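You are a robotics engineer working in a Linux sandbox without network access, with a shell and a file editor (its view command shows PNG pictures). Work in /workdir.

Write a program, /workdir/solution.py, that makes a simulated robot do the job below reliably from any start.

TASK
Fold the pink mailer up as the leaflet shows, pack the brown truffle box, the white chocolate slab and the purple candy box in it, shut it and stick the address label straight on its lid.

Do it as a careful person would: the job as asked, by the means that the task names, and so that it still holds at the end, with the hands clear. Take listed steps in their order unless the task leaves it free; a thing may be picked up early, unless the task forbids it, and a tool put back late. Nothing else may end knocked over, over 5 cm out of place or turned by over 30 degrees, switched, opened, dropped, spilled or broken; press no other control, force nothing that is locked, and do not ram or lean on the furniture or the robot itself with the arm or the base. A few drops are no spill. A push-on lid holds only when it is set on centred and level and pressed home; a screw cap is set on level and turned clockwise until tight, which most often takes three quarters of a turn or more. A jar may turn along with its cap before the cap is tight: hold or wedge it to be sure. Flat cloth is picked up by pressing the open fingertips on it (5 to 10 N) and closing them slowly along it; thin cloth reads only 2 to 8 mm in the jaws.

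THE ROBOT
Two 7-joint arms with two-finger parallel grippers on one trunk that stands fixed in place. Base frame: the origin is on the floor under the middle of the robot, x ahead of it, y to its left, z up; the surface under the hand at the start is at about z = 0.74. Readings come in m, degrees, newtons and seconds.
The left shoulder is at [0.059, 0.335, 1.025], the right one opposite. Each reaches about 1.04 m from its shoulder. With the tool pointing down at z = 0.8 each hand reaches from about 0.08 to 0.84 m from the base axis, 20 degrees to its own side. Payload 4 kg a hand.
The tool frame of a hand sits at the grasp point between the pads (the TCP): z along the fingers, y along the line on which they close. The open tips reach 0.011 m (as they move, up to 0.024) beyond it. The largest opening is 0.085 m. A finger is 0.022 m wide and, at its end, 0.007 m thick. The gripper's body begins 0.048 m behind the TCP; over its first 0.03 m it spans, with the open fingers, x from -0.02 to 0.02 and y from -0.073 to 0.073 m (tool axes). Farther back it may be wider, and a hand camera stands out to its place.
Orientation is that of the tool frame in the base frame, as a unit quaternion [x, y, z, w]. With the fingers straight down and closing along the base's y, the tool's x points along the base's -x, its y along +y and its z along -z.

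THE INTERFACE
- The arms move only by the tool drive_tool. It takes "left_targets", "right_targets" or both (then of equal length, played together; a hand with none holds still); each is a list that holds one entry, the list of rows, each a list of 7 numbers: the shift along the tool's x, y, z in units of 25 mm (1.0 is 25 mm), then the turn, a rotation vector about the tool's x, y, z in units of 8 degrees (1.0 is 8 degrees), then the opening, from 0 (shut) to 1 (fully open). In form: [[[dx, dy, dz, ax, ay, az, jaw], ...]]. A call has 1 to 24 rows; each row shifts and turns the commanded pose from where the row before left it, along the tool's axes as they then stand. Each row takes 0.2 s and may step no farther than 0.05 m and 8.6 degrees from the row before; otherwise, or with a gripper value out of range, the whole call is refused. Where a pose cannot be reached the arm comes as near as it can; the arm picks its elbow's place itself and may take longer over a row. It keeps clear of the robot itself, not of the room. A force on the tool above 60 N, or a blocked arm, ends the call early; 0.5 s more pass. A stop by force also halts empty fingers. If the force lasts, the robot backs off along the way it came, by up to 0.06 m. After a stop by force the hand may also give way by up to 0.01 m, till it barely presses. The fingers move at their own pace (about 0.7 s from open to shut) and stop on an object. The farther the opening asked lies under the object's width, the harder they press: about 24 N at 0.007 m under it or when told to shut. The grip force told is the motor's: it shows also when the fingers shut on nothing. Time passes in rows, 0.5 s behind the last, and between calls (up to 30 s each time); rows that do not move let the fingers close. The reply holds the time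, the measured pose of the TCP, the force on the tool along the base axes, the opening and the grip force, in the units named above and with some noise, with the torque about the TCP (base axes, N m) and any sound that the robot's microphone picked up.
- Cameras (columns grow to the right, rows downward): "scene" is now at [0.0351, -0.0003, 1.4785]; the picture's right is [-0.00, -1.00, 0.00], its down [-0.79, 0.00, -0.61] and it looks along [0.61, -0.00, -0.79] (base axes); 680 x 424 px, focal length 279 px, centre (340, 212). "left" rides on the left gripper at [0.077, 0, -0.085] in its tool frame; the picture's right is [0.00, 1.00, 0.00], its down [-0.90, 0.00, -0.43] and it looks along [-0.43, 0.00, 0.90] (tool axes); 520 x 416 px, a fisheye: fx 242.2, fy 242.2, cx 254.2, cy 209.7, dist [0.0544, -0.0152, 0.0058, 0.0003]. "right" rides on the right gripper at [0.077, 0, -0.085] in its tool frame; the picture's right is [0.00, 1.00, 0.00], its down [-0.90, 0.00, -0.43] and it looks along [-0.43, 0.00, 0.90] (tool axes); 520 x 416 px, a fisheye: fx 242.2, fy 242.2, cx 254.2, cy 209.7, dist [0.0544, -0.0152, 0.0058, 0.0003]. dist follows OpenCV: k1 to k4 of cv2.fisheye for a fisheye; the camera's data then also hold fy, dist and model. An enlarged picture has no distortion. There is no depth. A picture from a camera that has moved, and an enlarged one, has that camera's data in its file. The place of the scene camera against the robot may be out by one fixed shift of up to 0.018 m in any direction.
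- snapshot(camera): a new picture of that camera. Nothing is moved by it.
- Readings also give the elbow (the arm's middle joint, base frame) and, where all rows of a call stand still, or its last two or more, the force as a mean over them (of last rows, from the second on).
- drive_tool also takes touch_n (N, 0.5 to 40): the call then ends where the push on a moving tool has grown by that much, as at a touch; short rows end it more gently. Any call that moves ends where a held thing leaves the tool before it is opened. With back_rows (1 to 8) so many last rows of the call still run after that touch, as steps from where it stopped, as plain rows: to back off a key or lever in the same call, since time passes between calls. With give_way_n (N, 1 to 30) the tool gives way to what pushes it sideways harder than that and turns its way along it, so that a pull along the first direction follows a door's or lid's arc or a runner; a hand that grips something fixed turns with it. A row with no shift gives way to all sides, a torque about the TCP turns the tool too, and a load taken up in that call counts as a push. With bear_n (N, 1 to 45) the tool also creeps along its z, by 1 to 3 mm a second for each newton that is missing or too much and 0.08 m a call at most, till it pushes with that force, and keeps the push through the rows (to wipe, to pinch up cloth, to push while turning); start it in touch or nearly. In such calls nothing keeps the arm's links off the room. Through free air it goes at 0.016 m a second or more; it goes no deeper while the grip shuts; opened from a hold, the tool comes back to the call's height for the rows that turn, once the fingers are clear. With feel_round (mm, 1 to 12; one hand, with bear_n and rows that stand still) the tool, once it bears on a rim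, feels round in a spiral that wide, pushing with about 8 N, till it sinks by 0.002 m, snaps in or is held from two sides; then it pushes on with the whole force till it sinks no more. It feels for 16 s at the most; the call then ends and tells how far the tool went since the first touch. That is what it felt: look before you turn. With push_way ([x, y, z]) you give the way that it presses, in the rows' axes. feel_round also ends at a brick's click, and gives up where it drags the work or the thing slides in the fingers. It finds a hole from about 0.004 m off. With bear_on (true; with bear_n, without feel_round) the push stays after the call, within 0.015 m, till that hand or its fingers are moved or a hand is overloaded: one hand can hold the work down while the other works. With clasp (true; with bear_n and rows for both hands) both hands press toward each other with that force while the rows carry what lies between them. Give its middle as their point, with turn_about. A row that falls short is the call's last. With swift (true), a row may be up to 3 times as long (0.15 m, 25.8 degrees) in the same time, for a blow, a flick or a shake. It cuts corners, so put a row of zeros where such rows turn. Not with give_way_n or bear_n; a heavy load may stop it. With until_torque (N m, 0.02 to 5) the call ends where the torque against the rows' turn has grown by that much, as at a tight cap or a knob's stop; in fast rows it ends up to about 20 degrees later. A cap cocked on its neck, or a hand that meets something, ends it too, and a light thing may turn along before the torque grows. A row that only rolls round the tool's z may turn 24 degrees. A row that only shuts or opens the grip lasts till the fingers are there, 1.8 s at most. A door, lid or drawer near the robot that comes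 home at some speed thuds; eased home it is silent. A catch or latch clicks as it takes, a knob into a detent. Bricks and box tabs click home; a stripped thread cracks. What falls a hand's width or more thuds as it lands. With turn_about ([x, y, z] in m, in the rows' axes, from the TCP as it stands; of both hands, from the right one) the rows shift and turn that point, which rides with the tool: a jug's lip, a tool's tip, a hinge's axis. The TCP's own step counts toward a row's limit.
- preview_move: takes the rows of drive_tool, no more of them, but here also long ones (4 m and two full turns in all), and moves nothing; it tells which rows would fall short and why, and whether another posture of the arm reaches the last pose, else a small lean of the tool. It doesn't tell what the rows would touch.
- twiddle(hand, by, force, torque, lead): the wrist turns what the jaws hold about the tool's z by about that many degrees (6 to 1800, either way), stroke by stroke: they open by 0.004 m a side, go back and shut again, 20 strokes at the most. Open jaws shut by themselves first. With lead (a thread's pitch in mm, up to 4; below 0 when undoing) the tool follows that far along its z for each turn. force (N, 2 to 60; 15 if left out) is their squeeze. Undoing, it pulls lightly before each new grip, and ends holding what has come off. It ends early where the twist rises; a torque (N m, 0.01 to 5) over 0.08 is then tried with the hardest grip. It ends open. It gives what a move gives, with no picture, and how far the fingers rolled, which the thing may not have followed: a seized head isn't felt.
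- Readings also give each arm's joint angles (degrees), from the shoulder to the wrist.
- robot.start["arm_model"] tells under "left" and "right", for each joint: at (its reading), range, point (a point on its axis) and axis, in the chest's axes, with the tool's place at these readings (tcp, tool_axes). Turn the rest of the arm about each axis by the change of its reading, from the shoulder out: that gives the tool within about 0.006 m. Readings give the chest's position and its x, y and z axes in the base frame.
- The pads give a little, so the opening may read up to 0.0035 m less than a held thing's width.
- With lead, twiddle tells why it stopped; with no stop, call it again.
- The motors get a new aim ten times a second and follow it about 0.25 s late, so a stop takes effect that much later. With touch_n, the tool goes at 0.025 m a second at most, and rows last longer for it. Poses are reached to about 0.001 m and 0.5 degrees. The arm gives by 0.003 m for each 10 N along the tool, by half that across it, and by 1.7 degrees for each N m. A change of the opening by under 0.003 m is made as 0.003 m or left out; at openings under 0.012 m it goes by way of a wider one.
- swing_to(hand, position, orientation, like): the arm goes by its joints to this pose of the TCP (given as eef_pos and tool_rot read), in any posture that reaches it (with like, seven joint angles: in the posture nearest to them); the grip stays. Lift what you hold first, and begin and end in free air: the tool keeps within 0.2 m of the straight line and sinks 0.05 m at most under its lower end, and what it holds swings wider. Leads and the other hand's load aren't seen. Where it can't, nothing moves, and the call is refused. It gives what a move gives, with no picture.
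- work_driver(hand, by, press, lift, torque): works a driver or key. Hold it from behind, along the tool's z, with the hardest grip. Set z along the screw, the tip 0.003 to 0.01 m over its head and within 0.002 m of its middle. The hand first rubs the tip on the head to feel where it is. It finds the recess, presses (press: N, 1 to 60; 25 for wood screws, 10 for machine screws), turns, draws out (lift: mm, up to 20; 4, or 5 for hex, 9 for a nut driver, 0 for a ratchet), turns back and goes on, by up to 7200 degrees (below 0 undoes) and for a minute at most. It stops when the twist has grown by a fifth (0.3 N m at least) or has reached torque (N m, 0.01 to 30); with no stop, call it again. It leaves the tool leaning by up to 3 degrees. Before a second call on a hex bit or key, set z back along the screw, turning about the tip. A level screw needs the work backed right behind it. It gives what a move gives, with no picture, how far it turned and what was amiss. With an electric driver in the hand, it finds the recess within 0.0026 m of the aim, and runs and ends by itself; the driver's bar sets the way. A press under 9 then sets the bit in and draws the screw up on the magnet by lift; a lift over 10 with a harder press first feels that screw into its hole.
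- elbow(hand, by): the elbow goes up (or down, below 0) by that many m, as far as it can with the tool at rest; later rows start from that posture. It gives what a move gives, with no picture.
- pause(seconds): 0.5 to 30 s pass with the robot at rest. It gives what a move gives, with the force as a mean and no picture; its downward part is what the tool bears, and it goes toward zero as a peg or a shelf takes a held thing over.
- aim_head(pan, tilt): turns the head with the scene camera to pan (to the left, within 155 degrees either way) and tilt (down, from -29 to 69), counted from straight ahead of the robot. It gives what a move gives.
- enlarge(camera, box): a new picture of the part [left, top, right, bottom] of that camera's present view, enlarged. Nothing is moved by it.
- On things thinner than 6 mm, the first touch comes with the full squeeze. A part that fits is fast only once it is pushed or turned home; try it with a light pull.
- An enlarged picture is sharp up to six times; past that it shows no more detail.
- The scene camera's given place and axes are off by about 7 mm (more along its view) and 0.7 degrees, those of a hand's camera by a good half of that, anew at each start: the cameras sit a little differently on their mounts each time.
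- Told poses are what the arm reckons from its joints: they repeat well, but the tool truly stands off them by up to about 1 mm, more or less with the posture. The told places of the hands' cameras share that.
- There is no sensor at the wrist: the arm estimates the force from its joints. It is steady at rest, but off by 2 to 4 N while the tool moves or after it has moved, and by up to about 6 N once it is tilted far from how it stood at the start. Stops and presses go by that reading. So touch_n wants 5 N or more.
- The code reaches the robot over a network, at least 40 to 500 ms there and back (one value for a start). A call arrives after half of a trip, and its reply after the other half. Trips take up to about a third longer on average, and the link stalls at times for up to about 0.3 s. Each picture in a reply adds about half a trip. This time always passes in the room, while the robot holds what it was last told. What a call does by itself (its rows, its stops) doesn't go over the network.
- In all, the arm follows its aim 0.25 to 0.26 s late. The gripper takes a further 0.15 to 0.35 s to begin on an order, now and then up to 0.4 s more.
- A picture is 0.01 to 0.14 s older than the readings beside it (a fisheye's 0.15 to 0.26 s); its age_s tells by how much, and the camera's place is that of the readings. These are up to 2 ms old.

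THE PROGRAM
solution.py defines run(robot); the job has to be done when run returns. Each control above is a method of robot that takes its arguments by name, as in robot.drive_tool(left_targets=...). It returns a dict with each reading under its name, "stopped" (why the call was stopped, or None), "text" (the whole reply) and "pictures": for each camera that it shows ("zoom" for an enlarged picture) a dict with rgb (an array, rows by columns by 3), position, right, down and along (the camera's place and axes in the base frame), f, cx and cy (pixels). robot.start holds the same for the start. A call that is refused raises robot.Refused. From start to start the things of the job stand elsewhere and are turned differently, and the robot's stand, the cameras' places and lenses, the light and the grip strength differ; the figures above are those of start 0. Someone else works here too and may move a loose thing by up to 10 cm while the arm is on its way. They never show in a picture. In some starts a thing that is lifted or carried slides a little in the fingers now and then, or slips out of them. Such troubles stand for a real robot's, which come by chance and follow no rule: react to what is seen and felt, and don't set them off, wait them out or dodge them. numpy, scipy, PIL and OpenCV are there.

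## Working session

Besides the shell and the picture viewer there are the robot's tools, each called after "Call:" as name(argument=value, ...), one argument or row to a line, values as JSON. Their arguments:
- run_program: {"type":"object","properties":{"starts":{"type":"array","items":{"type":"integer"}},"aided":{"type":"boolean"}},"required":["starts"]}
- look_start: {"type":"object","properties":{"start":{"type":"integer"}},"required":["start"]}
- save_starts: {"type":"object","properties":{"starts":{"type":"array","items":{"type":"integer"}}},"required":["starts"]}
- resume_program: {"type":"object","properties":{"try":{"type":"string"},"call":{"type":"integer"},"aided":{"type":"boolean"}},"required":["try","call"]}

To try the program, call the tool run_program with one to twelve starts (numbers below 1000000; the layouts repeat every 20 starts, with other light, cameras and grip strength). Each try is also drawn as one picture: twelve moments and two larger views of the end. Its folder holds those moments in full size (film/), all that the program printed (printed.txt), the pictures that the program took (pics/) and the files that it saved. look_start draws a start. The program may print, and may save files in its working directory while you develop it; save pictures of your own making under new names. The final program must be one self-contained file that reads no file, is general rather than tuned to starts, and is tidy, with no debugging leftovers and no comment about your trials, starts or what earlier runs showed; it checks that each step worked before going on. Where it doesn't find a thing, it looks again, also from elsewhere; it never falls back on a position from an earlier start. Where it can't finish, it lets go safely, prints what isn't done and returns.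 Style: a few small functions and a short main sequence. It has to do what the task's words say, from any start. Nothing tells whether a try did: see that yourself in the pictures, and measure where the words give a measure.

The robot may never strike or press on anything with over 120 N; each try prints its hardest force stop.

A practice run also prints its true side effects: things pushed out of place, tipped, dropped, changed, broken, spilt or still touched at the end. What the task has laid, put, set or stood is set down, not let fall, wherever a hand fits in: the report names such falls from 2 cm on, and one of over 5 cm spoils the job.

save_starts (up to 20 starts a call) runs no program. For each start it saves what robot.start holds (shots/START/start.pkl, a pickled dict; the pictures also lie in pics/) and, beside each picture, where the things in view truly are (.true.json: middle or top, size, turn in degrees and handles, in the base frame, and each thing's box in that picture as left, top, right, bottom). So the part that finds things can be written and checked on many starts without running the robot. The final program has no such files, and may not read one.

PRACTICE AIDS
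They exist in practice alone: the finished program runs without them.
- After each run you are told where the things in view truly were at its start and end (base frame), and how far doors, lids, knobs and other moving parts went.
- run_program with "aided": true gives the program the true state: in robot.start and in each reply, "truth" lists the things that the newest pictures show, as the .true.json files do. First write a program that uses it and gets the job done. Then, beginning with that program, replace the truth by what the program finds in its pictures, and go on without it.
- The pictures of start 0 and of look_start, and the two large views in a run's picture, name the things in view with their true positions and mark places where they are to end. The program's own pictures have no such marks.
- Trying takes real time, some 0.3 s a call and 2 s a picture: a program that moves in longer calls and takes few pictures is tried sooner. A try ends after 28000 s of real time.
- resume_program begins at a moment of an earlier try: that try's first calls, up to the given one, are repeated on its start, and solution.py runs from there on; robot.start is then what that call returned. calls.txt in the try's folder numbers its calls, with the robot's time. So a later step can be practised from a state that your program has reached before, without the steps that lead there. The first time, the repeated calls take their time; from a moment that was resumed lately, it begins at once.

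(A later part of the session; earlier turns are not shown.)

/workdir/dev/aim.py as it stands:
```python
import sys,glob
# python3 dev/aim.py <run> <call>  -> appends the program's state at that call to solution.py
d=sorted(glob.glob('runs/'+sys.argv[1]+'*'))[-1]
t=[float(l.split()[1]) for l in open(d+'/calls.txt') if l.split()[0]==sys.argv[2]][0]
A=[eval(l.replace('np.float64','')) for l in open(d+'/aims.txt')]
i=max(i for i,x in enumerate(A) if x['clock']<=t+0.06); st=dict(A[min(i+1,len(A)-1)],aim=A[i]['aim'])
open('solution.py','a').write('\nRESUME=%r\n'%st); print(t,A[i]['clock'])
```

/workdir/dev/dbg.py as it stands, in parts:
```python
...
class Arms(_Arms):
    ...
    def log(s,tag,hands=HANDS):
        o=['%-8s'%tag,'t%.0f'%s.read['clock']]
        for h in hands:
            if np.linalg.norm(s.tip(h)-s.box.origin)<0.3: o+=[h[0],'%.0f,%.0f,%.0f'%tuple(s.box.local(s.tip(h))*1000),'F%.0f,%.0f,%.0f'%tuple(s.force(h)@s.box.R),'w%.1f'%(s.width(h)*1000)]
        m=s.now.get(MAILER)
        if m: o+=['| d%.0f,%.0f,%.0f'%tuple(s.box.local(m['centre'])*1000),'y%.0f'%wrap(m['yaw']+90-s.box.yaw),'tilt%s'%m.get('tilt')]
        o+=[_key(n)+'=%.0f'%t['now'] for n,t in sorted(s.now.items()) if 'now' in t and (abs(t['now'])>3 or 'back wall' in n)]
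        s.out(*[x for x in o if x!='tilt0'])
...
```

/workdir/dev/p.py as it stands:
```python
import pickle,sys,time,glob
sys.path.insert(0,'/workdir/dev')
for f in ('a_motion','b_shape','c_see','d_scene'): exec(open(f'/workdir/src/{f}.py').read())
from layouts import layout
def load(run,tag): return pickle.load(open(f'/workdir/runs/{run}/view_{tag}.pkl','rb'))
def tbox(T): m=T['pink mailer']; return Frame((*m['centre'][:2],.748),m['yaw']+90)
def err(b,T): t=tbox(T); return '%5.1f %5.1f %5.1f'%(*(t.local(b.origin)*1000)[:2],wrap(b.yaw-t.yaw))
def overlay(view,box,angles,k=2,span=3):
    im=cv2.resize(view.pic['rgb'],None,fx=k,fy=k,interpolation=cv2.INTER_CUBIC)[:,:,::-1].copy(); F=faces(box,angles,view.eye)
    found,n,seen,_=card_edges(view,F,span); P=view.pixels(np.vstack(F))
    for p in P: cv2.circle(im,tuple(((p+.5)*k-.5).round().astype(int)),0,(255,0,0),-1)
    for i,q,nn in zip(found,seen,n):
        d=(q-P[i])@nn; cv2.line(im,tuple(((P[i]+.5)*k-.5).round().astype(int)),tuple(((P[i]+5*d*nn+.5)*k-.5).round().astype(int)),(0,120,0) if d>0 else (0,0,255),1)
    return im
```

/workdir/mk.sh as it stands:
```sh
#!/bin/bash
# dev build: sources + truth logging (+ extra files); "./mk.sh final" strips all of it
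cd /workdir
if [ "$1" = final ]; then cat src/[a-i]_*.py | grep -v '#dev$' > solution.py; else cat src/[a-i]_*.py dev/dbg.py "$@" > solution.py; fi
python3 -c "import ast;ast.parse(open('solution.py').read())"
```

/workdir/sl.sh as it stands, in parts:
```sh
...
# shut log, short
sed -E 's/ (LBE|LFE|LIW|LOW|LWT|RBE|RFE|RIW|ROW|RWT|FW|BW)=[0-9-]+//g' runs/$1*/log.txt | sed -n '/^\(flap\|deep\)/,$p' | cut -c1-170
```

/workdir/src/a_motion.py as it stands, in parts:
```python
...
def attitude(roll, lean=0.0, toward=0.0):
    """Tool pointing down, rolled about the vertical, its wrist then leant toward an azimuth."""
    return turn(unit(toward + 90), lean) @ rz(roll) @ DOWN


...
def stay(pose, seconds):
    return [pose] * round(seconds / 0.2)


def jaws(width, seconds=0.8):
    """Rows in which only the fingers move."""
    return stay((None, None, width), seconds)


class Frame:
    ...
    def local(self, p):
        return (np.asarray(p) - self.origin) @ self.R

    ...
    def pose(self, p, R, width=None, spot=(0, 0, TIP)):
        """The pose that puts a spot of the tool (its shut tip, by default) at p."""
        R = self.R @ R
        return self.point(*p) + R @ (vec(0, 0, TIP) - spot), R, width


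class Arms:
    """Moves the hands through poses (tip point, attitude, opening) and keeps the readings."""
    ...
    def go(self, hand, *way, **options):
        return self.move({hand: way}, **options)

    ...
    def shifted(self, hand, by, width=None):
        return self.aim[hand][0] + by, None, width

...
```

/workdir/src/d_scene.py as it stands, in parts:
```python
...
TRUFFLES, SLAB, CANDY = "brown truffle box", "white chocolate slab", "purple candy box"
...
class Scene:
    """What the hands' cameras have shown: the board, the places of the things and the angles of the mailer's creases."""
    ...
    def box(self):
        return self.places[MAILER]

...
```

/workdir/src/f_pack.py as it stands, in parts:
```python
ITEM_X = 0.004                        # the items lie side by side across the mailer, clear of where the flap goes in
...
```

```bash
cd /workdir; grep -h "out of reach" runs/0[3-5]*/log.txt | sed -E 's/.*can: //' | grep -v '^row [0-9]* (' | head -5; echo; grep "other arm" runs/04[7-9]*/log.txt runs/05*/log.txt | cut -c1-40,95-200; cat > dev/armgap.py <<'E'
import sys,numpy as np
sys.path.insert(0,'/workdir/dev'); import kin
def gaps(ql,qr):
    out=[]
    def segs(h,q):
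        c,R,P,A=kin.fk(h,q); return {'upper':np.linspace(P[1],P[3],20),'fore':np.linspace(P[3],P[5],20),'hand':np.linspace(P[5],c,20),'cam':(c+R@(0.077,0,-0.1))[None]},P
    (L,PL),(R,PR)=segs('left',ql),segs('right',qr)
    for a in L:
        for b in R: out.append((round(np.linalg.norm(L[a][:,None]-R[b][None],axis=2).min()*1000),a,b))
    return sorted(out)[:3],PL[3].round(2),PL[5].round(2),PR[3].round(2),PR[5].round(2)
if __name__=='__main__':
    import glob,re
    for d in sorted(sum([glob.glob('/workdir/runs/'+a+'*') for a in sys.argv[1:]],[])):
        L=open(d+'/log.txt').read(); m=re.search(r'^swing +t(\d+)',L,re.M)
        if not m: continue
        J=[l for l in open(d+'/joints.txt') if abs(float(l.split()[0])-int(m.group(1)))<=.51][-1]
        ql,qr=[eval(x) for x in re.findall(r'\[.*?\]',J)]
        g=gaps(ql,qr); 
        if g[0][0][0]<200: print(d[-11:],'STOP' if 'other arm' in L else '    ',qr,*g[0][:2],*g[3:])
E
python3 dev/armgap.py 048 049 050 052 058
```

```text
runs/048_start11/log.txt:NOTE t82 left hw 11 (row 11: the arm would meet the other arm; short by 0.023 m and 3.0 degrees) [32.0, 40.0, -31.0, 68.0
runs/048_start14/log.txt:NOTE t73 left hw 12 (row 12: the arm would meet the other arm; short by 0.022 m and 3.0 degrees) [31.0, 42.0, -35.0, 65.0
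runs/048_start3/log.txt:NOTE t82 left ha 12 (row 12: the arm would meet the other arm; short by 0.004 m and 1.0 degrees) [44.0, 49.0, -17.0, 48.0,
runs/049_start7/log.txt:NOTE t97 left ha 12 (row 12: the arm would meet the other arm; short by 0.019 m and 2.0 degrees) [55.0, 38.0, 15.0, 66.0, 
runs/050_start27/log.txt:NOTE t82 left hw 12 (row 12: the arm would meet the other arm; short by 0.012 m and 2.0 degrees) [56.0, 41.0, 16.0, 62.0,
runs/051_start43/log.txt:NOTE t76 left hw 12 (row 12: the arm would meet the other arm; short by 0.008 m and 1.0 degrees) [43.0, 49.0, -19.0, 48.0
runs/051_start51/log.txt:NOTE t77 left hw 11 (row 11: the arm would meet the other arm; short by 0.022 m and 3.0 degrees) [36.0, 42.0, -25.0, 64.0
runs/051_start54/log.txt:NOTE t84 left hw 12 (row 12: the arm would meet the other arm; short by 0.02 m and 3.0 degrees) [30.0, 43.0, -36.0, 65.0,
runs/052_start63/log.txt:NOTE t79 left hw 12 (row 12: the arm would meet the other arm; short by 0.021 m and 3.0 degrees) [38.0, 47.0, -25.0, 53.0
runs/052_start71/log.txt:NOTE t86 left hw 11 (row 11: the arm would meet the other arm; short by 0.02 m and 3.0 degrees) [32.0, 43.0, -32.0, 64.0,
runs/052_start74/log.txt:NOTE t74 left hw 12 (row 12: the arm would meet the other arm; short by 0.02 m and 3.0 degrees) [31.0, 42.0, -35.0, 65.0,
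runs/058_start83/log.txt:NOTE t84 left hw 12 (row 12: the arm would meet the other arm; short by 0.008 m and 1.0 degrees) [43.0, 48.0, -17.0, 48.0
runs/058_start91/log.txt:NOTE t81 left hw 11 (row 11: the arm would meet the other arm; short by 0.025 m and 3.0 degrees) [34.0, 39.0, -27.0, 68.0
runs/058_start91/log.txt:NOTE t82 left hw 1 (row 1: the arm would meet the other arm; short by 0.013 m and 1.0 degrees) [34.0, 39.0, -27.0, 68.0, 
048_start11 STOP [30, 53, -53, 131, 82, 69, 25] (121, 'fore', 'fore') (121, 'fore', 'upper') [ 0.35 -0.17  1.28] [ 0.18 -0.04  1.05]
048_start14 STOP [33, 51, -48, 125, 83, 63, 17] (126, 'fore', 'fore') (126, 'fore', 'upper') [ 0.34 -0.16  1.29] [ 0.2  -0.01  1.05]
048_start17      [48, 38, -15, 134, 102, 33, 23] (161, 'fore', 'fore') (179, 'fore', 'upper') [ 0.24 -0.14  1.36] [ 0.21 -0.07  1.05]
048_start19      [48, 41, -10, 118, 63, 37, 37] (133, 'fore', 'fore') (173, 'fore', 'upper') [ 0.25 -0.13  1.34] [ 0.28 -0.01  1.05]
/048_start2      [31, 46, -33, 119, 82, 49, 34] (181, 'fore', 'fore') (189, 'hand', 'hand') [ 0.32 -0.18  1.32] [ 0.28 -0.02  1.05]
/048_start3 STOP [24, 48, -47, 136, 96, 58, 20] (132, 'fore', 'fore') (132, 'fore', 'upper') [ 0.35 -0.21  1.31] [ 0.21 -0.09  1.05]
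/048_start5      [32, 43, -36, 134, 101, 46, 27] (168, 'fore', 'fore') (178, 'fore', 'upper') [ 0.3  -0.18  1.34] [ 0.22 -0.08  1.05]
/048_start9      [23, 46, -42, 133, 103, 50, 32] (162, 'fore', 'fore') (182, 'fore', 'upper') [ 0.34 -0.22  1.32] [ 0.24 -0.09  1.05]
049_start10      [17, 50, -50, 134, 103, 57, 34] (169, 'fore', 'fore') (177, 'hand', 'fore') [ 0.37 -0.24  1.3 ] [ 0.24 -0.1   1.05]
049_start12      [42, 42, -28, 129, 94, 41, 30] (190, 'fore', 'fore') (190, 'hand', 'hand') [ 0.27 -0.15  1.34] [ 0.21 -0.04  1.05]
049_start13      [41, 41, -23, 127, 93, 37, 35] (181, 'fore', 'fore') (200, 'hand', 'hand') [ 0.27 -0.15  1.34] [ 0.24 -0.04  1.05]
049_start15      [50, 37, -8, 133, 103, 27, 24] (151, 'fore', 'fore') (179, 'fore', 'upper') [ 0.23 -0.14  1.36] [ 0.23 -0.08  1.05]
049_start16      [37, 43, -26, 122, 85, 41, 38] (190, 'hand', 'hand') (205, 'fore', 'fore') [ 0.29 -0.16  1.33] [ 0.26 -0.03  1.05]
049_start18      [32, 48, -43, 129, 87, 59, 38] (133, 'fore', 'fore') (138, 'fore', 'upper') [ 0.33 -0.17  1.31] [ 0.21 -0.04  1.05]
/049_start4      [20, 47, -45, 135, 104, 52, 31] (178, 'fore', 'fore') (188, 'fore', 'upper') [ 0.35 -0.23  1.32] [ 0.24 -0.1   1.05]
/049_start6      [27, 50, -49, 127, 91, 60, 28] (155, 'fore', 'fore') (155, 'hand', 'fore') [ 0.35 -0.19  1.3 ] [ 0.22 -0.04  1.05]
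/049_start7 STOP [32, 50, -48, 132, 88, 63, 32] (132, 'fore', 'fore') (132, 'fore', 'upper') [ 0.33 -0.17  1.3 ] [ 0.19 -0.05  1.05]
/049_start8      [45, 41, -21, 125, 90, 36, 36] (185, 'fore', 'fore') (189, 'hand', 'hand') [ 0.26 -0.14  1.34] [ 0.23 -0.03  1.05]
050_start21      [32, 47, -41, 125, 88, 54, 28] (139, 'fore', 'fore') (150, 'fore', 'upper') [ 0.32 -0.17  1.31] [ 0.23 -0.03  1.05]
050_start22      [32, 46, -34, 119, 81, 50, 34] (177, 'fore', 'fore') (193, 'fore', 'upper') [ 0.32 -0.18  1.32] [ 0.27 -0.02  1.05]
050_start24      [17, 50, -50, 133, 103, 57, 35] (179, 'fore', 'fore') (184, 'hand', 'hand') [ 0.37 -0.24  1.3 ] [ 0.25 -0.09  1.05]
050_start26      [28, 44, -38, 134, 102, 48, 28] (172, 'fore', 'fore') (184, 'fore', 'upper') [ 0.32 -0.2   1.33] [ 0.23 -0.09  1.05]
050_start27 STOP [31, 49, -47, 132, 88, 62, 34] (127, 'fore', 'fore') (128, 'fore', 'upper') [ 0.33 -0.17  1.3 ] [ 0.19 -0.05  1.05]
050_start28      [39, 43, -29, 125, 92, 41, 36] (180, 'fore', 'fore') (189, 'hand', 'hand') [ 0.29 -0.16  1.33] [ 0.23 -0.03  1.05]
050_start30      [20, 49, -49, 131, 100, 56, 34] (172, 'fore', 'fore') (186, 'hand', 'hand') [ 0.36 -0.23  1.3 ] [ 0.24 -0.08  1.06]
050_start33      [43, 42, -22, 123, 89, 36, 39] (184, 'fore', 'fore') (192, 'hand', 'hand') [ 0.27 -0.14  1.34] [ 0.24 -0.02  1.05]
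050_start37      [32, 46, -39, 125, 89, 51, 31] (187, 'fore', 'fore') (191, 'hand', 'fore') [ 0.32 -0.18  1.32] [ 0.23 -0.03  1.05]
050_start38      [24, 53, -54, 128, 92, 64, 28] (145, 'fore', 'fore') (145, 'fore', 'upper') [ 0.37 -0.2   1.28] [ 0.22 -0.04  1.05]
052_start60      [26, 45, -37, 128, 94, 48, 32] (179, 'fore', 'fore') (180, 'hand', 'hand') [ 0.33 -0.21  1.33] [ 0.26 -0.07  1.05]
052_start63 STOP [28, 51, -47, 128, 82, 64, 32] (133, 'fore', 'fore') (133, 'fore', 'upper') [ 0.35 -0.18  1.29] [ 0.22 -0.04  1.04]
052_start65      [32, 50, -46, 129, 87, 62, 36] (126, 'fore', 'fore') (127, 'fore', 'upper') [ 0.33 -0.17  1.3 ] [ 0.2  -0.04  1.05]
052_start66      [24, 54, -53, 124, 92, 64, 31] (154, 'fore', 'fore') (154, 'fore', 'upper') [ 0.37 -0.2   1.28] [ 0.24 -0.03  1.05]
052_start69      [23, 46, -42, 134, 103, 50, 32] (162, 'fore', 'fore') (183, 'fore', 'upper') [ 0.34 -0.22  1.32] [ 0.24 -0.09  1.05]
052_start71 STOP [29, 52, -51, 131, 82, 68, 26] (133, 'fore', 'fore') (133, 'fore', 'upper') [ 0.35 -0.18  1.29] [ 0.2  -0.05  1.05]
052_start72      [40, 43, -32, 128, 93, 44, 32] (191, 'hand', 'hand') (193, 'fore', 'fore') [ 0.28 -0.15  1.33] [ 0.21 -0.04  1.05]
052_start74 STOP [34, 50, -47, 124, 82, 62, 18] (131, 'fore', 'fore') (131, 'fore', 'upper') [ 0.33 -0.16  1.3 ] [ 0.2  -0.01  1.05]
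052_start77      [36, 45, -34, 124, 87, 48, 31] (182, 'hand', 'hand') (184, 'fore', 'fore') [ 0.3  -0.16  1.32] [ 0.23 -0.02  1.05]
052_start78      [33, 48, -43, 128, 86, 60, 38] (125, 'fore', 'fore') (130, 'fore', 'upper') [ 0.32 -0.17  1.31] [ 0.21 -0.04  1.05]
058_start80      [37, 40, -23, 128, 92, 38, 30] (182, 'hand', 'hand') (195, 'fore', 'fore') [ 0.28 -0.17  1.35] [ 0.25 -0.06  1.06]
058_start81      [32, 46, -40, 128, 90, 52, 27] (141, 'fore', 'fore') (151, 'fore', 'upper') [ 0.32 -0.18  1.32] [ 0.22 -0.04  1.05]
058_start83 STOP [22, 49, -49, 136, 96, 60, 20] (136, 'fore', 'fore') (136, 'fore', 'upper') [ 0.35 -0.22  1.3 ] [ 0.22 -0.09  1.05]
058_start84      [19, 50, -50, 133, 102, 58, 33] (162, 'fore', 'fore') (173, 'fore', 'upper') [ 0.36 -0.23  1.3 ] [ 0.24 -0.09  1.05]
058_start86      [24, 54, -53, 125, 92, 64, 30] (154, 'fore', 'fore') (154, 'fore', 'upper') [ 0.37 -0.2   1.28] [ 0.23 -0.03  1.05]
058_start88      [41, 41, -22, 128, 95, 36, 34] (187, 'fore', 'fore') (195, 'hand', 'hand') [ 0.27 -0.15  1.34] [ 0.24 -0.05  1.05]
058_start91 STOP [30, 53, -52, 131, 81, 69, 24] (120, 'fore', 'fore') (120, 'fore', 'upper') [ 0.35 -0.17  1.28] [ 0.19 -0.04  1.05]
058_start93      [41, 41, -22, 127, 94, 36, 34] (179, 'fore', 'fore') (188, 'hand', 'hand') [ 0.27 -0.15  1.34] [ 0.24 -0.05  1.05]
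058_start97      [35, 44, -35, 126, 89, 48, 29] (186, 'fore', 'fore') (192, 'hand', 'hand') [ 0.3  -0.17  1.33] [ 0.23 -0.03  1.05]
058_start99      [50, 41, -8, 118, 62, 36, 38] (136, 'fore', 'fore') (173, 'upper', 'fore') [ 0.24 -0.12  1.34] [ 0.28 -0.01  1.05]
```

```bash
cd /workdir; ls runs/058_start93/film; sed -n '118,130p' runs/058_start93/calls.txt | tr '\n' ';'; tail -12 runs/058_start93/log.txt | cut -c1-200 | head -7; python3 dev/show.py 2 1.2 60,0,460,330 058_93:21 058_93:22; cat dev/show.py | cut -c1-200
```

```text
00_0s.png
01_26s.png
02_50s.png
03_66s.png
04_88s.png
05_112s.png
06_139s.png
07_164s.png
08_197s.png
09_223s.png
10_267s.png
11_310s.png
118 282.0 s drive_tool;119 282.0 s snapshot;120 284.9 s drive_tool;121 286.5 s drive_tool;122 289.1 s drive_tool;123 290.7 s drive_tool;124 293.1 s drive_tool;125 294.4 s drive_tool;126 294.5 s snapshot;127 297.0 s drive_tool;128 297.1 s snapshot;129 301.1 s drive_tool;130 301.1 s snapshot;  see 19l truffle 0.929 0.7s err 0.4,1.9,-1.0 was 0.7,0.9,0.0
  see 20l truffle 0.894 0.7s err 0.4,1.6,-1.0 was 0.4,1.9,-1.0
took     t276 | d1,1,1 y0 BW=90 FW=90 LBE=90 LFE=90 LIW=87 LOW=90 LWT=92
  see 21l mailer 0.99 0.2s err -1.5,2.1,-0.3 was -0.7,-0.7,-0.3 lid=0
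  in hand 0.81 [-2.4  0.  -0. ]
set      t286 l 8,-16,4 F-2,0,7 w40.0 | d1,1,1 y0 BW=90 FW=90 LIW=87 RBE=90 RFE=90 RIW=90 ROW=90 RWT=90
  see 22l mailer 0.96 0.2s err 1.1,1.5,-0.4 was -0.7,-0.7,-0.3 lid=-1
"""python3 dev/show.py cols scale x0,y0,x1,y1 [-m] run:tag ...  -> pics/s.png"""
exec(open('/workdir/dev/p.py').read())
cols=int(sys.argv[1]); k=float(sys.argv[2]); x0,y0,x1,y1=map(int,sys.argv[3].split(',')); ims=[]
for a in sys.argv[4:]:
    if a[0]=='-': continue
    run,tag=a.split(':'); run=run.replace('_','_start'); d=pickle.load(open(glob.glob(f'/workdir/runs/{run}/view_{tag}*.pkl')[0],'rb')); v=View(d['pic'],d['mount'])
    im=v.pic['rgb'][:,:,::-1].copy(); pair=[im]
    if '-m' in sys.argv:
        m=im//3
        for n,c in dict(wood=(90,140,170),pink=(200,150,255),dark=(0,0,0),purple=(255,0,120),glare=(255,255,255)).items(): m[getattr(v,n)]=c
        pair.append(m)
    for i in pair:
        i=cv2.resize(i[y0:y1,x0:x1],None,fx=k,fy=k,interpolation=cv2.INTER_CUBIC if i is im else cv2.INTER_NEAREST); cv2.putText(i,a,(3,14),0,.5,(255,255,0),1); ims.append(i)
while len(ims)%cols: ims.append(ims[0]*0)
cv2.imwrite('/workdir/pics/s.png',np.vstack([np.hstack(ims[i:i+cols]) for i in range(0,len(ims),cols)]))
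```

View /workdir/pics/s.png

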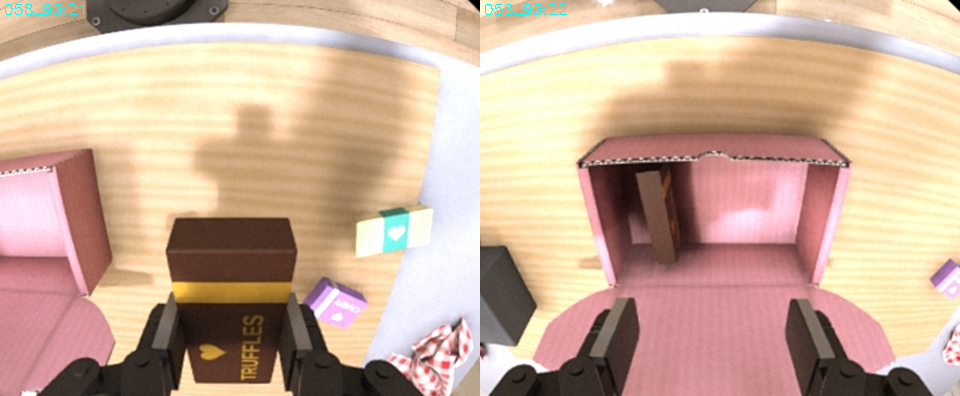

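```bash
cd /workdir; cat > dev/only_put.py <<'E'

def run(robot):
    arms=Arms(robot); scene=Scene(arms); box=scene.box; name=TRUFFLES; width=.04
    def item(tag):
        t=arms.T.get(name); arms.log(tag,['left']); arms.out('   ',box.local(t['centre'])*1000,t.get('yaw'),t.get('tilt'),name in arms.now)
    item('set')
    arms.go("left", *jaws(width + 0.007), arms.shifted('left',(0,0,.035)))
    item('risen')
    def finger(y, z):
        return box.pose((ITEM_X, y, z), attitude(0, 14, 180), 0)
    arms.go("left", *stay(finger(0.018, 0.04), 0.6), finger(0.018, 0.009))
    item('down')
    for y in (0.006,-0.006,-0.016,-0.0252):
        arms.go("left", finger(y, 0.009), step=0.012); item('push')
E
./mk.sh dev/only_put.py; python3 dev/aim.py 058_start93 121
```

```text
286.5 286.5
```

Call:
resume_program(
  try="058_start93",
  call=121,
  aided=true,
)

```text
start 93: the program ran to its end; ended at 295 s after 7 calls; force stops 0; side effects: none; picture: runs/059_start93/film.png
truly, at the start (base frame, m): pink mailer middle [0.493, 0.034, 0.749], turned -104.0 degrees; brown truffle box middle [0.411, 0.318, 0.757], turned -84.0 degrees; pink mailer inside top [0.497, 0.033, 0.751], turned -104.0 degrees; white chocolate slab middle [0.492, 0.4, 0.756], turned 102.0 degrees; purple candy box middle [0.583, 0.355, 0.757], turned -116.0 degrees; address label middle [0.521, -0.291, 0.824], turned -89.0 degrees; pink mailer right back ear middle [0.549, -0.099, 0.749], turned to 0.0 degrees (shut 90.0, open 0.0); pink mailer right outer wall middle [0.462, -0.087, 0.749], turned to 0.0 degrees (shut 90.0, open 0.0); pink mailer right wall top middle [0.454, -0.121, 0.749], turned to -0.0 degrees (shut 90.0, open 0.0); pink mailer right lid wing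 middle [0.636, -0.111, 0.749], turned to 0.0 degrees (shut 90.0, open 0.0); pink mailer right inner wall middle [0.445, -0.154, 0.749], turned to -0.0 degrees (shut 90.0, open 0.0); pink mailer back wall middle [0.578, 0.012, 0.749], turned to -0.0 degrees (shut 90.0, open 0.0); parcel board middle [0.565, 0.03, 0.744], turned -89.0 degrees; pink mailer lid middle [0.662, -0.009, 0.749], turned to 0.0 degrees (shut 90.0, open 0.0); label feeder middle [0.579, -0.29, 0.785], turned -89.0 degrees; pink mailer right front ear middle [0.381, -0.056, 0.749], turned to -0.0 degrees (shut 90.0, open 0.0)
truly, at the end (base frame, m): pink mailer middle [0.472, 0.02, 0.749], turned -90.0 degrees; brown truffle box middle [0.475, -0.037, 0.76], turned -179.0 degrees; pink mailer inside top [0.476, 0.02, 0.751], turned -90.0 degrees; white chocolate slab middle [0.492, 0.4, 0.756], turned 102.0 degrees; purple candy box middle [0.584, 0.355, 0.757], turned -116.0 degrees; address label middle [0.522, -0.291, 0.823], turned -89.0 degrees; pink mailer front wall middle [0.416, 0.021, 0.781], turned to 89.7 degrees (shut 90.0, open 0.0); pink mailer right inner wall middle [0.472, -0.066, 0.782], turned to 89.8 degrees (shut 90.0, open 0.0); pink mailer back wall middle [0.529, 0.02, 0.781], turned to 89.7 degrees (shut 90.0, open 0.0); pink mailer right outer wall middle [0.472, -0.073, 0.781], turned to 89.6 degrees (shut 90.0, open 0.0); pink mailer right front ear middle [0.441, -0.07, 0.78], turned to 89.5 degrees (shut 90.0, open 0.0); pink mailer right back ear middle [0.504, -0.07, 0.78], turned to 89.5 degrees (shut 90.0, open 0.0); pink mailer right wall top middle [0.472, -0.07, 0.813], turned to 89.5 degrees (shut 90.0, open 0.0); parcel board middle [0.565, 0.03, 0.744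], turned -89.0 degrees; pink mailer lid middle [0.53, 0.02, 0.867], turned to -0.1 degrees (shut 90.0, open 0.0); pink mailer left inner wall middle [0.473, 0.107, 0.781], turned to 87.0 degrees (shut 90.0, open 0.0)
truly, parts that move: pink mailer right back ear turns from 90 (shut) to 0 (open) degrees: 0 at the start, -39.5 to 172 on the way, 89.5 at the end; pink mailer right outer wall turns from 90 (shut) to 0 (open) degrees: 0 at the start, -0.1 to 90.4 on the way, 89.6 at the end; pink mailer right wall top turns from 90 (shut) to 0 (open) degrees: -0 at the start, -0 to 98.9 on the way, 89.5 at the end; pink mailer right lid wing turns from 90 (shut) to 0 (open) degrees: 0 at the start, 0 to 0.1 on the way, 0.1 at the end; pink mailer right inner wall turns from 90 (shut) to 0 (open) degrees: -0 at the start, -0 to 108.7 on the way, 89.8 at the end; pink mailer back wall turns from 90 (shut) to 0 (open) degrees: -0 at the start, -0.1 to 162.6 on the way, 89.7 at the end; pink mailer lid turns from 90 (shut) to 0 (open) degrees: 0 at the start, -1.2 to 5.9 on the way, -0.1 at the end; pink mailer right front ear turns from 90 (shut) to 0 (open) degrees: -0 at the start, -0 to 156.8 on the way, 89.5 at the end
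```

```bash
cd /workdir; sed -E 's/ (LBE|LFE|LIW|LOW|LWT|RBE|RFE|RIW|ROW|RWT|FW|BW)=[0-9-]+//g' runs/059*/log.txt; grep -h '^items' runs/04[89]*/log.txt runs/05[08]*/log.txt | grep -E "'truffle'" | awk '{print}' | grep -v slab | cut -c1-60 | head -40 | tr '\n' ' '
```

```text
set      t288 l 8,-16,5 F-2,0,7 w40.0 | d1,1,1 y0
    [  5.8 -16.2  13.2] 180.0 0 True
risen    t290 l 7,-16,37 F-0,-2,1 w46.7 | d1,1,1 y0
    [  5.8 -16.2  12.2] 180.0 0 True
down     t292 l 4,20,9 F-1,-2,0 w0.0 | d1,1,1 y0
    [  5.8 -11.2  24.2] -178.0 49 True
push     t292 l 5,7,7 F-2,-1,1 w0.0 | d1,1,1 y0
    [  7.9 -27.2  12.2] -177.0 0 True
push     t293 l 4,-5,7 F-2,-0,0 w0.0 | d1,1,1 y0
    [  5.9 -38.2  12.2] -177.0 0 True
push     t294 l 5,-15,7 F-2,-1,-0 w0.0 | d1,1,1 y0
    [  5.  -47.2  12.2] -177.0 0 True
push     t295 l 4,-24,7 F-2,-1,1 w0.0 | d1,1,1 y0
    [  4.  -56.3  12.2] -179.0 0 True
items [('truffle', 4, -56, 12, -1, 0), ('chocolate', -176, 3 items [('truffle', 4, -56, 12, -1, 0), ('chocolate', 3, 62,  items [('truffle', 4, -56, 12, -1, 0), ('chocolate', 3, 62,  items [('truffle', 4, -56, 12, -1, 0), ('chocolate', 3, 62,  items [('truffle', 4, -56, 12, -1, 0), ('chocolate', 5, 57,  items [('truffle', 4, -56, 12, -1, 0), ('chocolate', 6, 39,  items [('truffle', 8, -51, 12, -3, 0), ('chocolate', 6, 39,  items [('truffle', 8, -47, 12, -8, 0), ('chocolate', 6, 39,  items [('truffle', 8, -47, 12, -8, 0), ('chocolate', 6, 39,  items [('truffle', 1, -56, 12, -2, 0), ('chocolate', -16, 28 items [('truffle', 1, -56, 12, -2, 0), ('chocolate', 7, 62,  items [('truffle', 1, -56, 12, -2, 0), ('chocolate', 7, 62,  items [('truffle', 1, -56, 12, -2, 0), ('chocolate', 7, 62,  items [('truffle', 1, -56, 12, -2, 0), ('chocolate', 9, 53,  items [('truffle', 1, -56, 12, -2, 0), ('chocolate', 8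, 39,  items [('truffle', 3, -57, 12, -1, 0), ('chocolate', 14, 370 items [('truffle', 3, -57, 12, -1, 0), ('chocolate', 4, 62,  items [('truffle', 3, -57, 12, -1, 0), ('chocolate', 4, 62,  items [('truffle', 3, -57, 12, -1, 0), ('chocolate', 7, 51,  items [('truffle', 3, -57, 12, -1, 0), ('chocolate', 6, 39,  items [('truffle', 3, -56, 12, -1, 0), ('chocolate', 6, 39,  items [('truffle', 3, -56, 12, -1, 0), ('chocolate', 6, 39,  items [('truffle', 6, -52, 12, -1, 0), ('chocolate', 6, 39,  items [('truffle', 8, -48, 12, 4, 0), ('chocolate', 6, 39, 1 items [('truffle', 8, -48, 12, 4, 0), ('chocolate', 6, 39, 1 items [('truffle', 8, -47, 12, 4, 0), ('chocolate', 6, 39, 1 items [('truffle', 4, -58, 12, -1, 0), ('chocolate', -54, 33 items [('truffle', 4, -58, 12, -1, 0), ('chocolate', -19, 25 items [('truffle', 4, -58, 12, -1, 0), ('chocolate', 9, 59,  items [('truffle', 4, -58, 12, -1, 0), ('chocolate', 9, 59,  items [('truffle', 4, -58, 12, -1, 0), ('chocolate', 8, 61,  items [('truffle', 4, -58, 12, -1, 0), ('chocolate', 8, 61,  items [('truffle', 4, -58, 12, -1, 0), ('chocolate', 10, 57, items [('truffle', 4, -58, 12, -1, 0), ('chocolate', 7, 42,  items [('truffle', 4, -58, 12, -1, 0), ('chocolate', 7, 42,  items [('truffle', 4, -58, 12, -1, 0), ('chocolate', 7, 38,  items [('truffle', 4, -58, 12, -1, 0), ('chocolate', 7, 34,  items [('truffle', 2, -56, 12, -2, 0), ('chocolate', 160, 31 items [('truffle', 2, -56, 12, -2, 0), ('chocolate', 7, 62,  items [('truffle', 2, -56, 12, -2, 0), ('chocolate', 7, 62,  
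```

```bash
cd /workdir; python3 - <<'E'
import glob,re
n=0;drops=0
for f in sorted(glob.glob('runs/04[89]*/log.txt')+glob.glob('runs/05[0-28]*/log.txt')):
    L=open(f).read(); n+=1
    t=set()
    for l in re.findall(r'^items (.*)$',L,re.M):
        for it in eval(l):
            if it[-1] and it[-1]>5: t.add((it[0],it[-1],it[3]))
    d=len(re.findall('thud',L))
    if t or d: print(f[5:16],'thuds',d,t,'took',len(re.findall(r'^took',L,re.M)),'END' if re.search(r'^end ',L,re.M) else '')
print(n)
E
uptime; ps aux --sort=-%cpu | head -5 | cut -c1-150
```

```text
048_start19 thuds 1 set() took 5 END
049_start12 thuds 0 {('candy', 28, 21)} took 4 END
049_start13 thuds 1 set() took 4 
049_start4/ thuds 0 {('candy', 37, 23), ('candy', 38, 23), ('candy', 33, 22)} took 3 
050_start28 thuds 1 set() took 3 
051_start40 thuds 2 set() took 2 
051_start43 thuds 2 set() took 2 
051_start45 thuds 0 {('chocolate', 180, 8)} took 2 
051_start49 thuds 1 {('chocolate', 180, 8)} took 2 
051_start51 thuds 3 set() took 3 
051_start52 thuds 1 set() took 1 
051_start54 thuds 2 set() took 3 
051_start56 thuds 1 set() took 3 
051_start59 thuds 1 set() took 1 
052_start71 thuds 1 set() took 6 END
058_start84 thuds 1 set() took 5 END
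58
 15:13:57 up 15:31,  0 users,  load average: 0.00, 0.01, 0.00
USER       PID %CPU %MEM    VSZ   RSS TTY      STAT START   TIME COMMAND
root     12426  0.3  0.0      0     0 ?        I    13:22   0:24 [kdamond.0]
root         1  0.3  0.3  66504 14468 ?        S<Ll Dec26   2:59 /process_api --firecracker-init --addr 0.0.0.0:2024 --max-ws-buffer-size 32768 --bloc
root     12428  0.0  0.0      0     0 ?        I    13:22   0:01 [kworker/0:2-cgroup_free]
```

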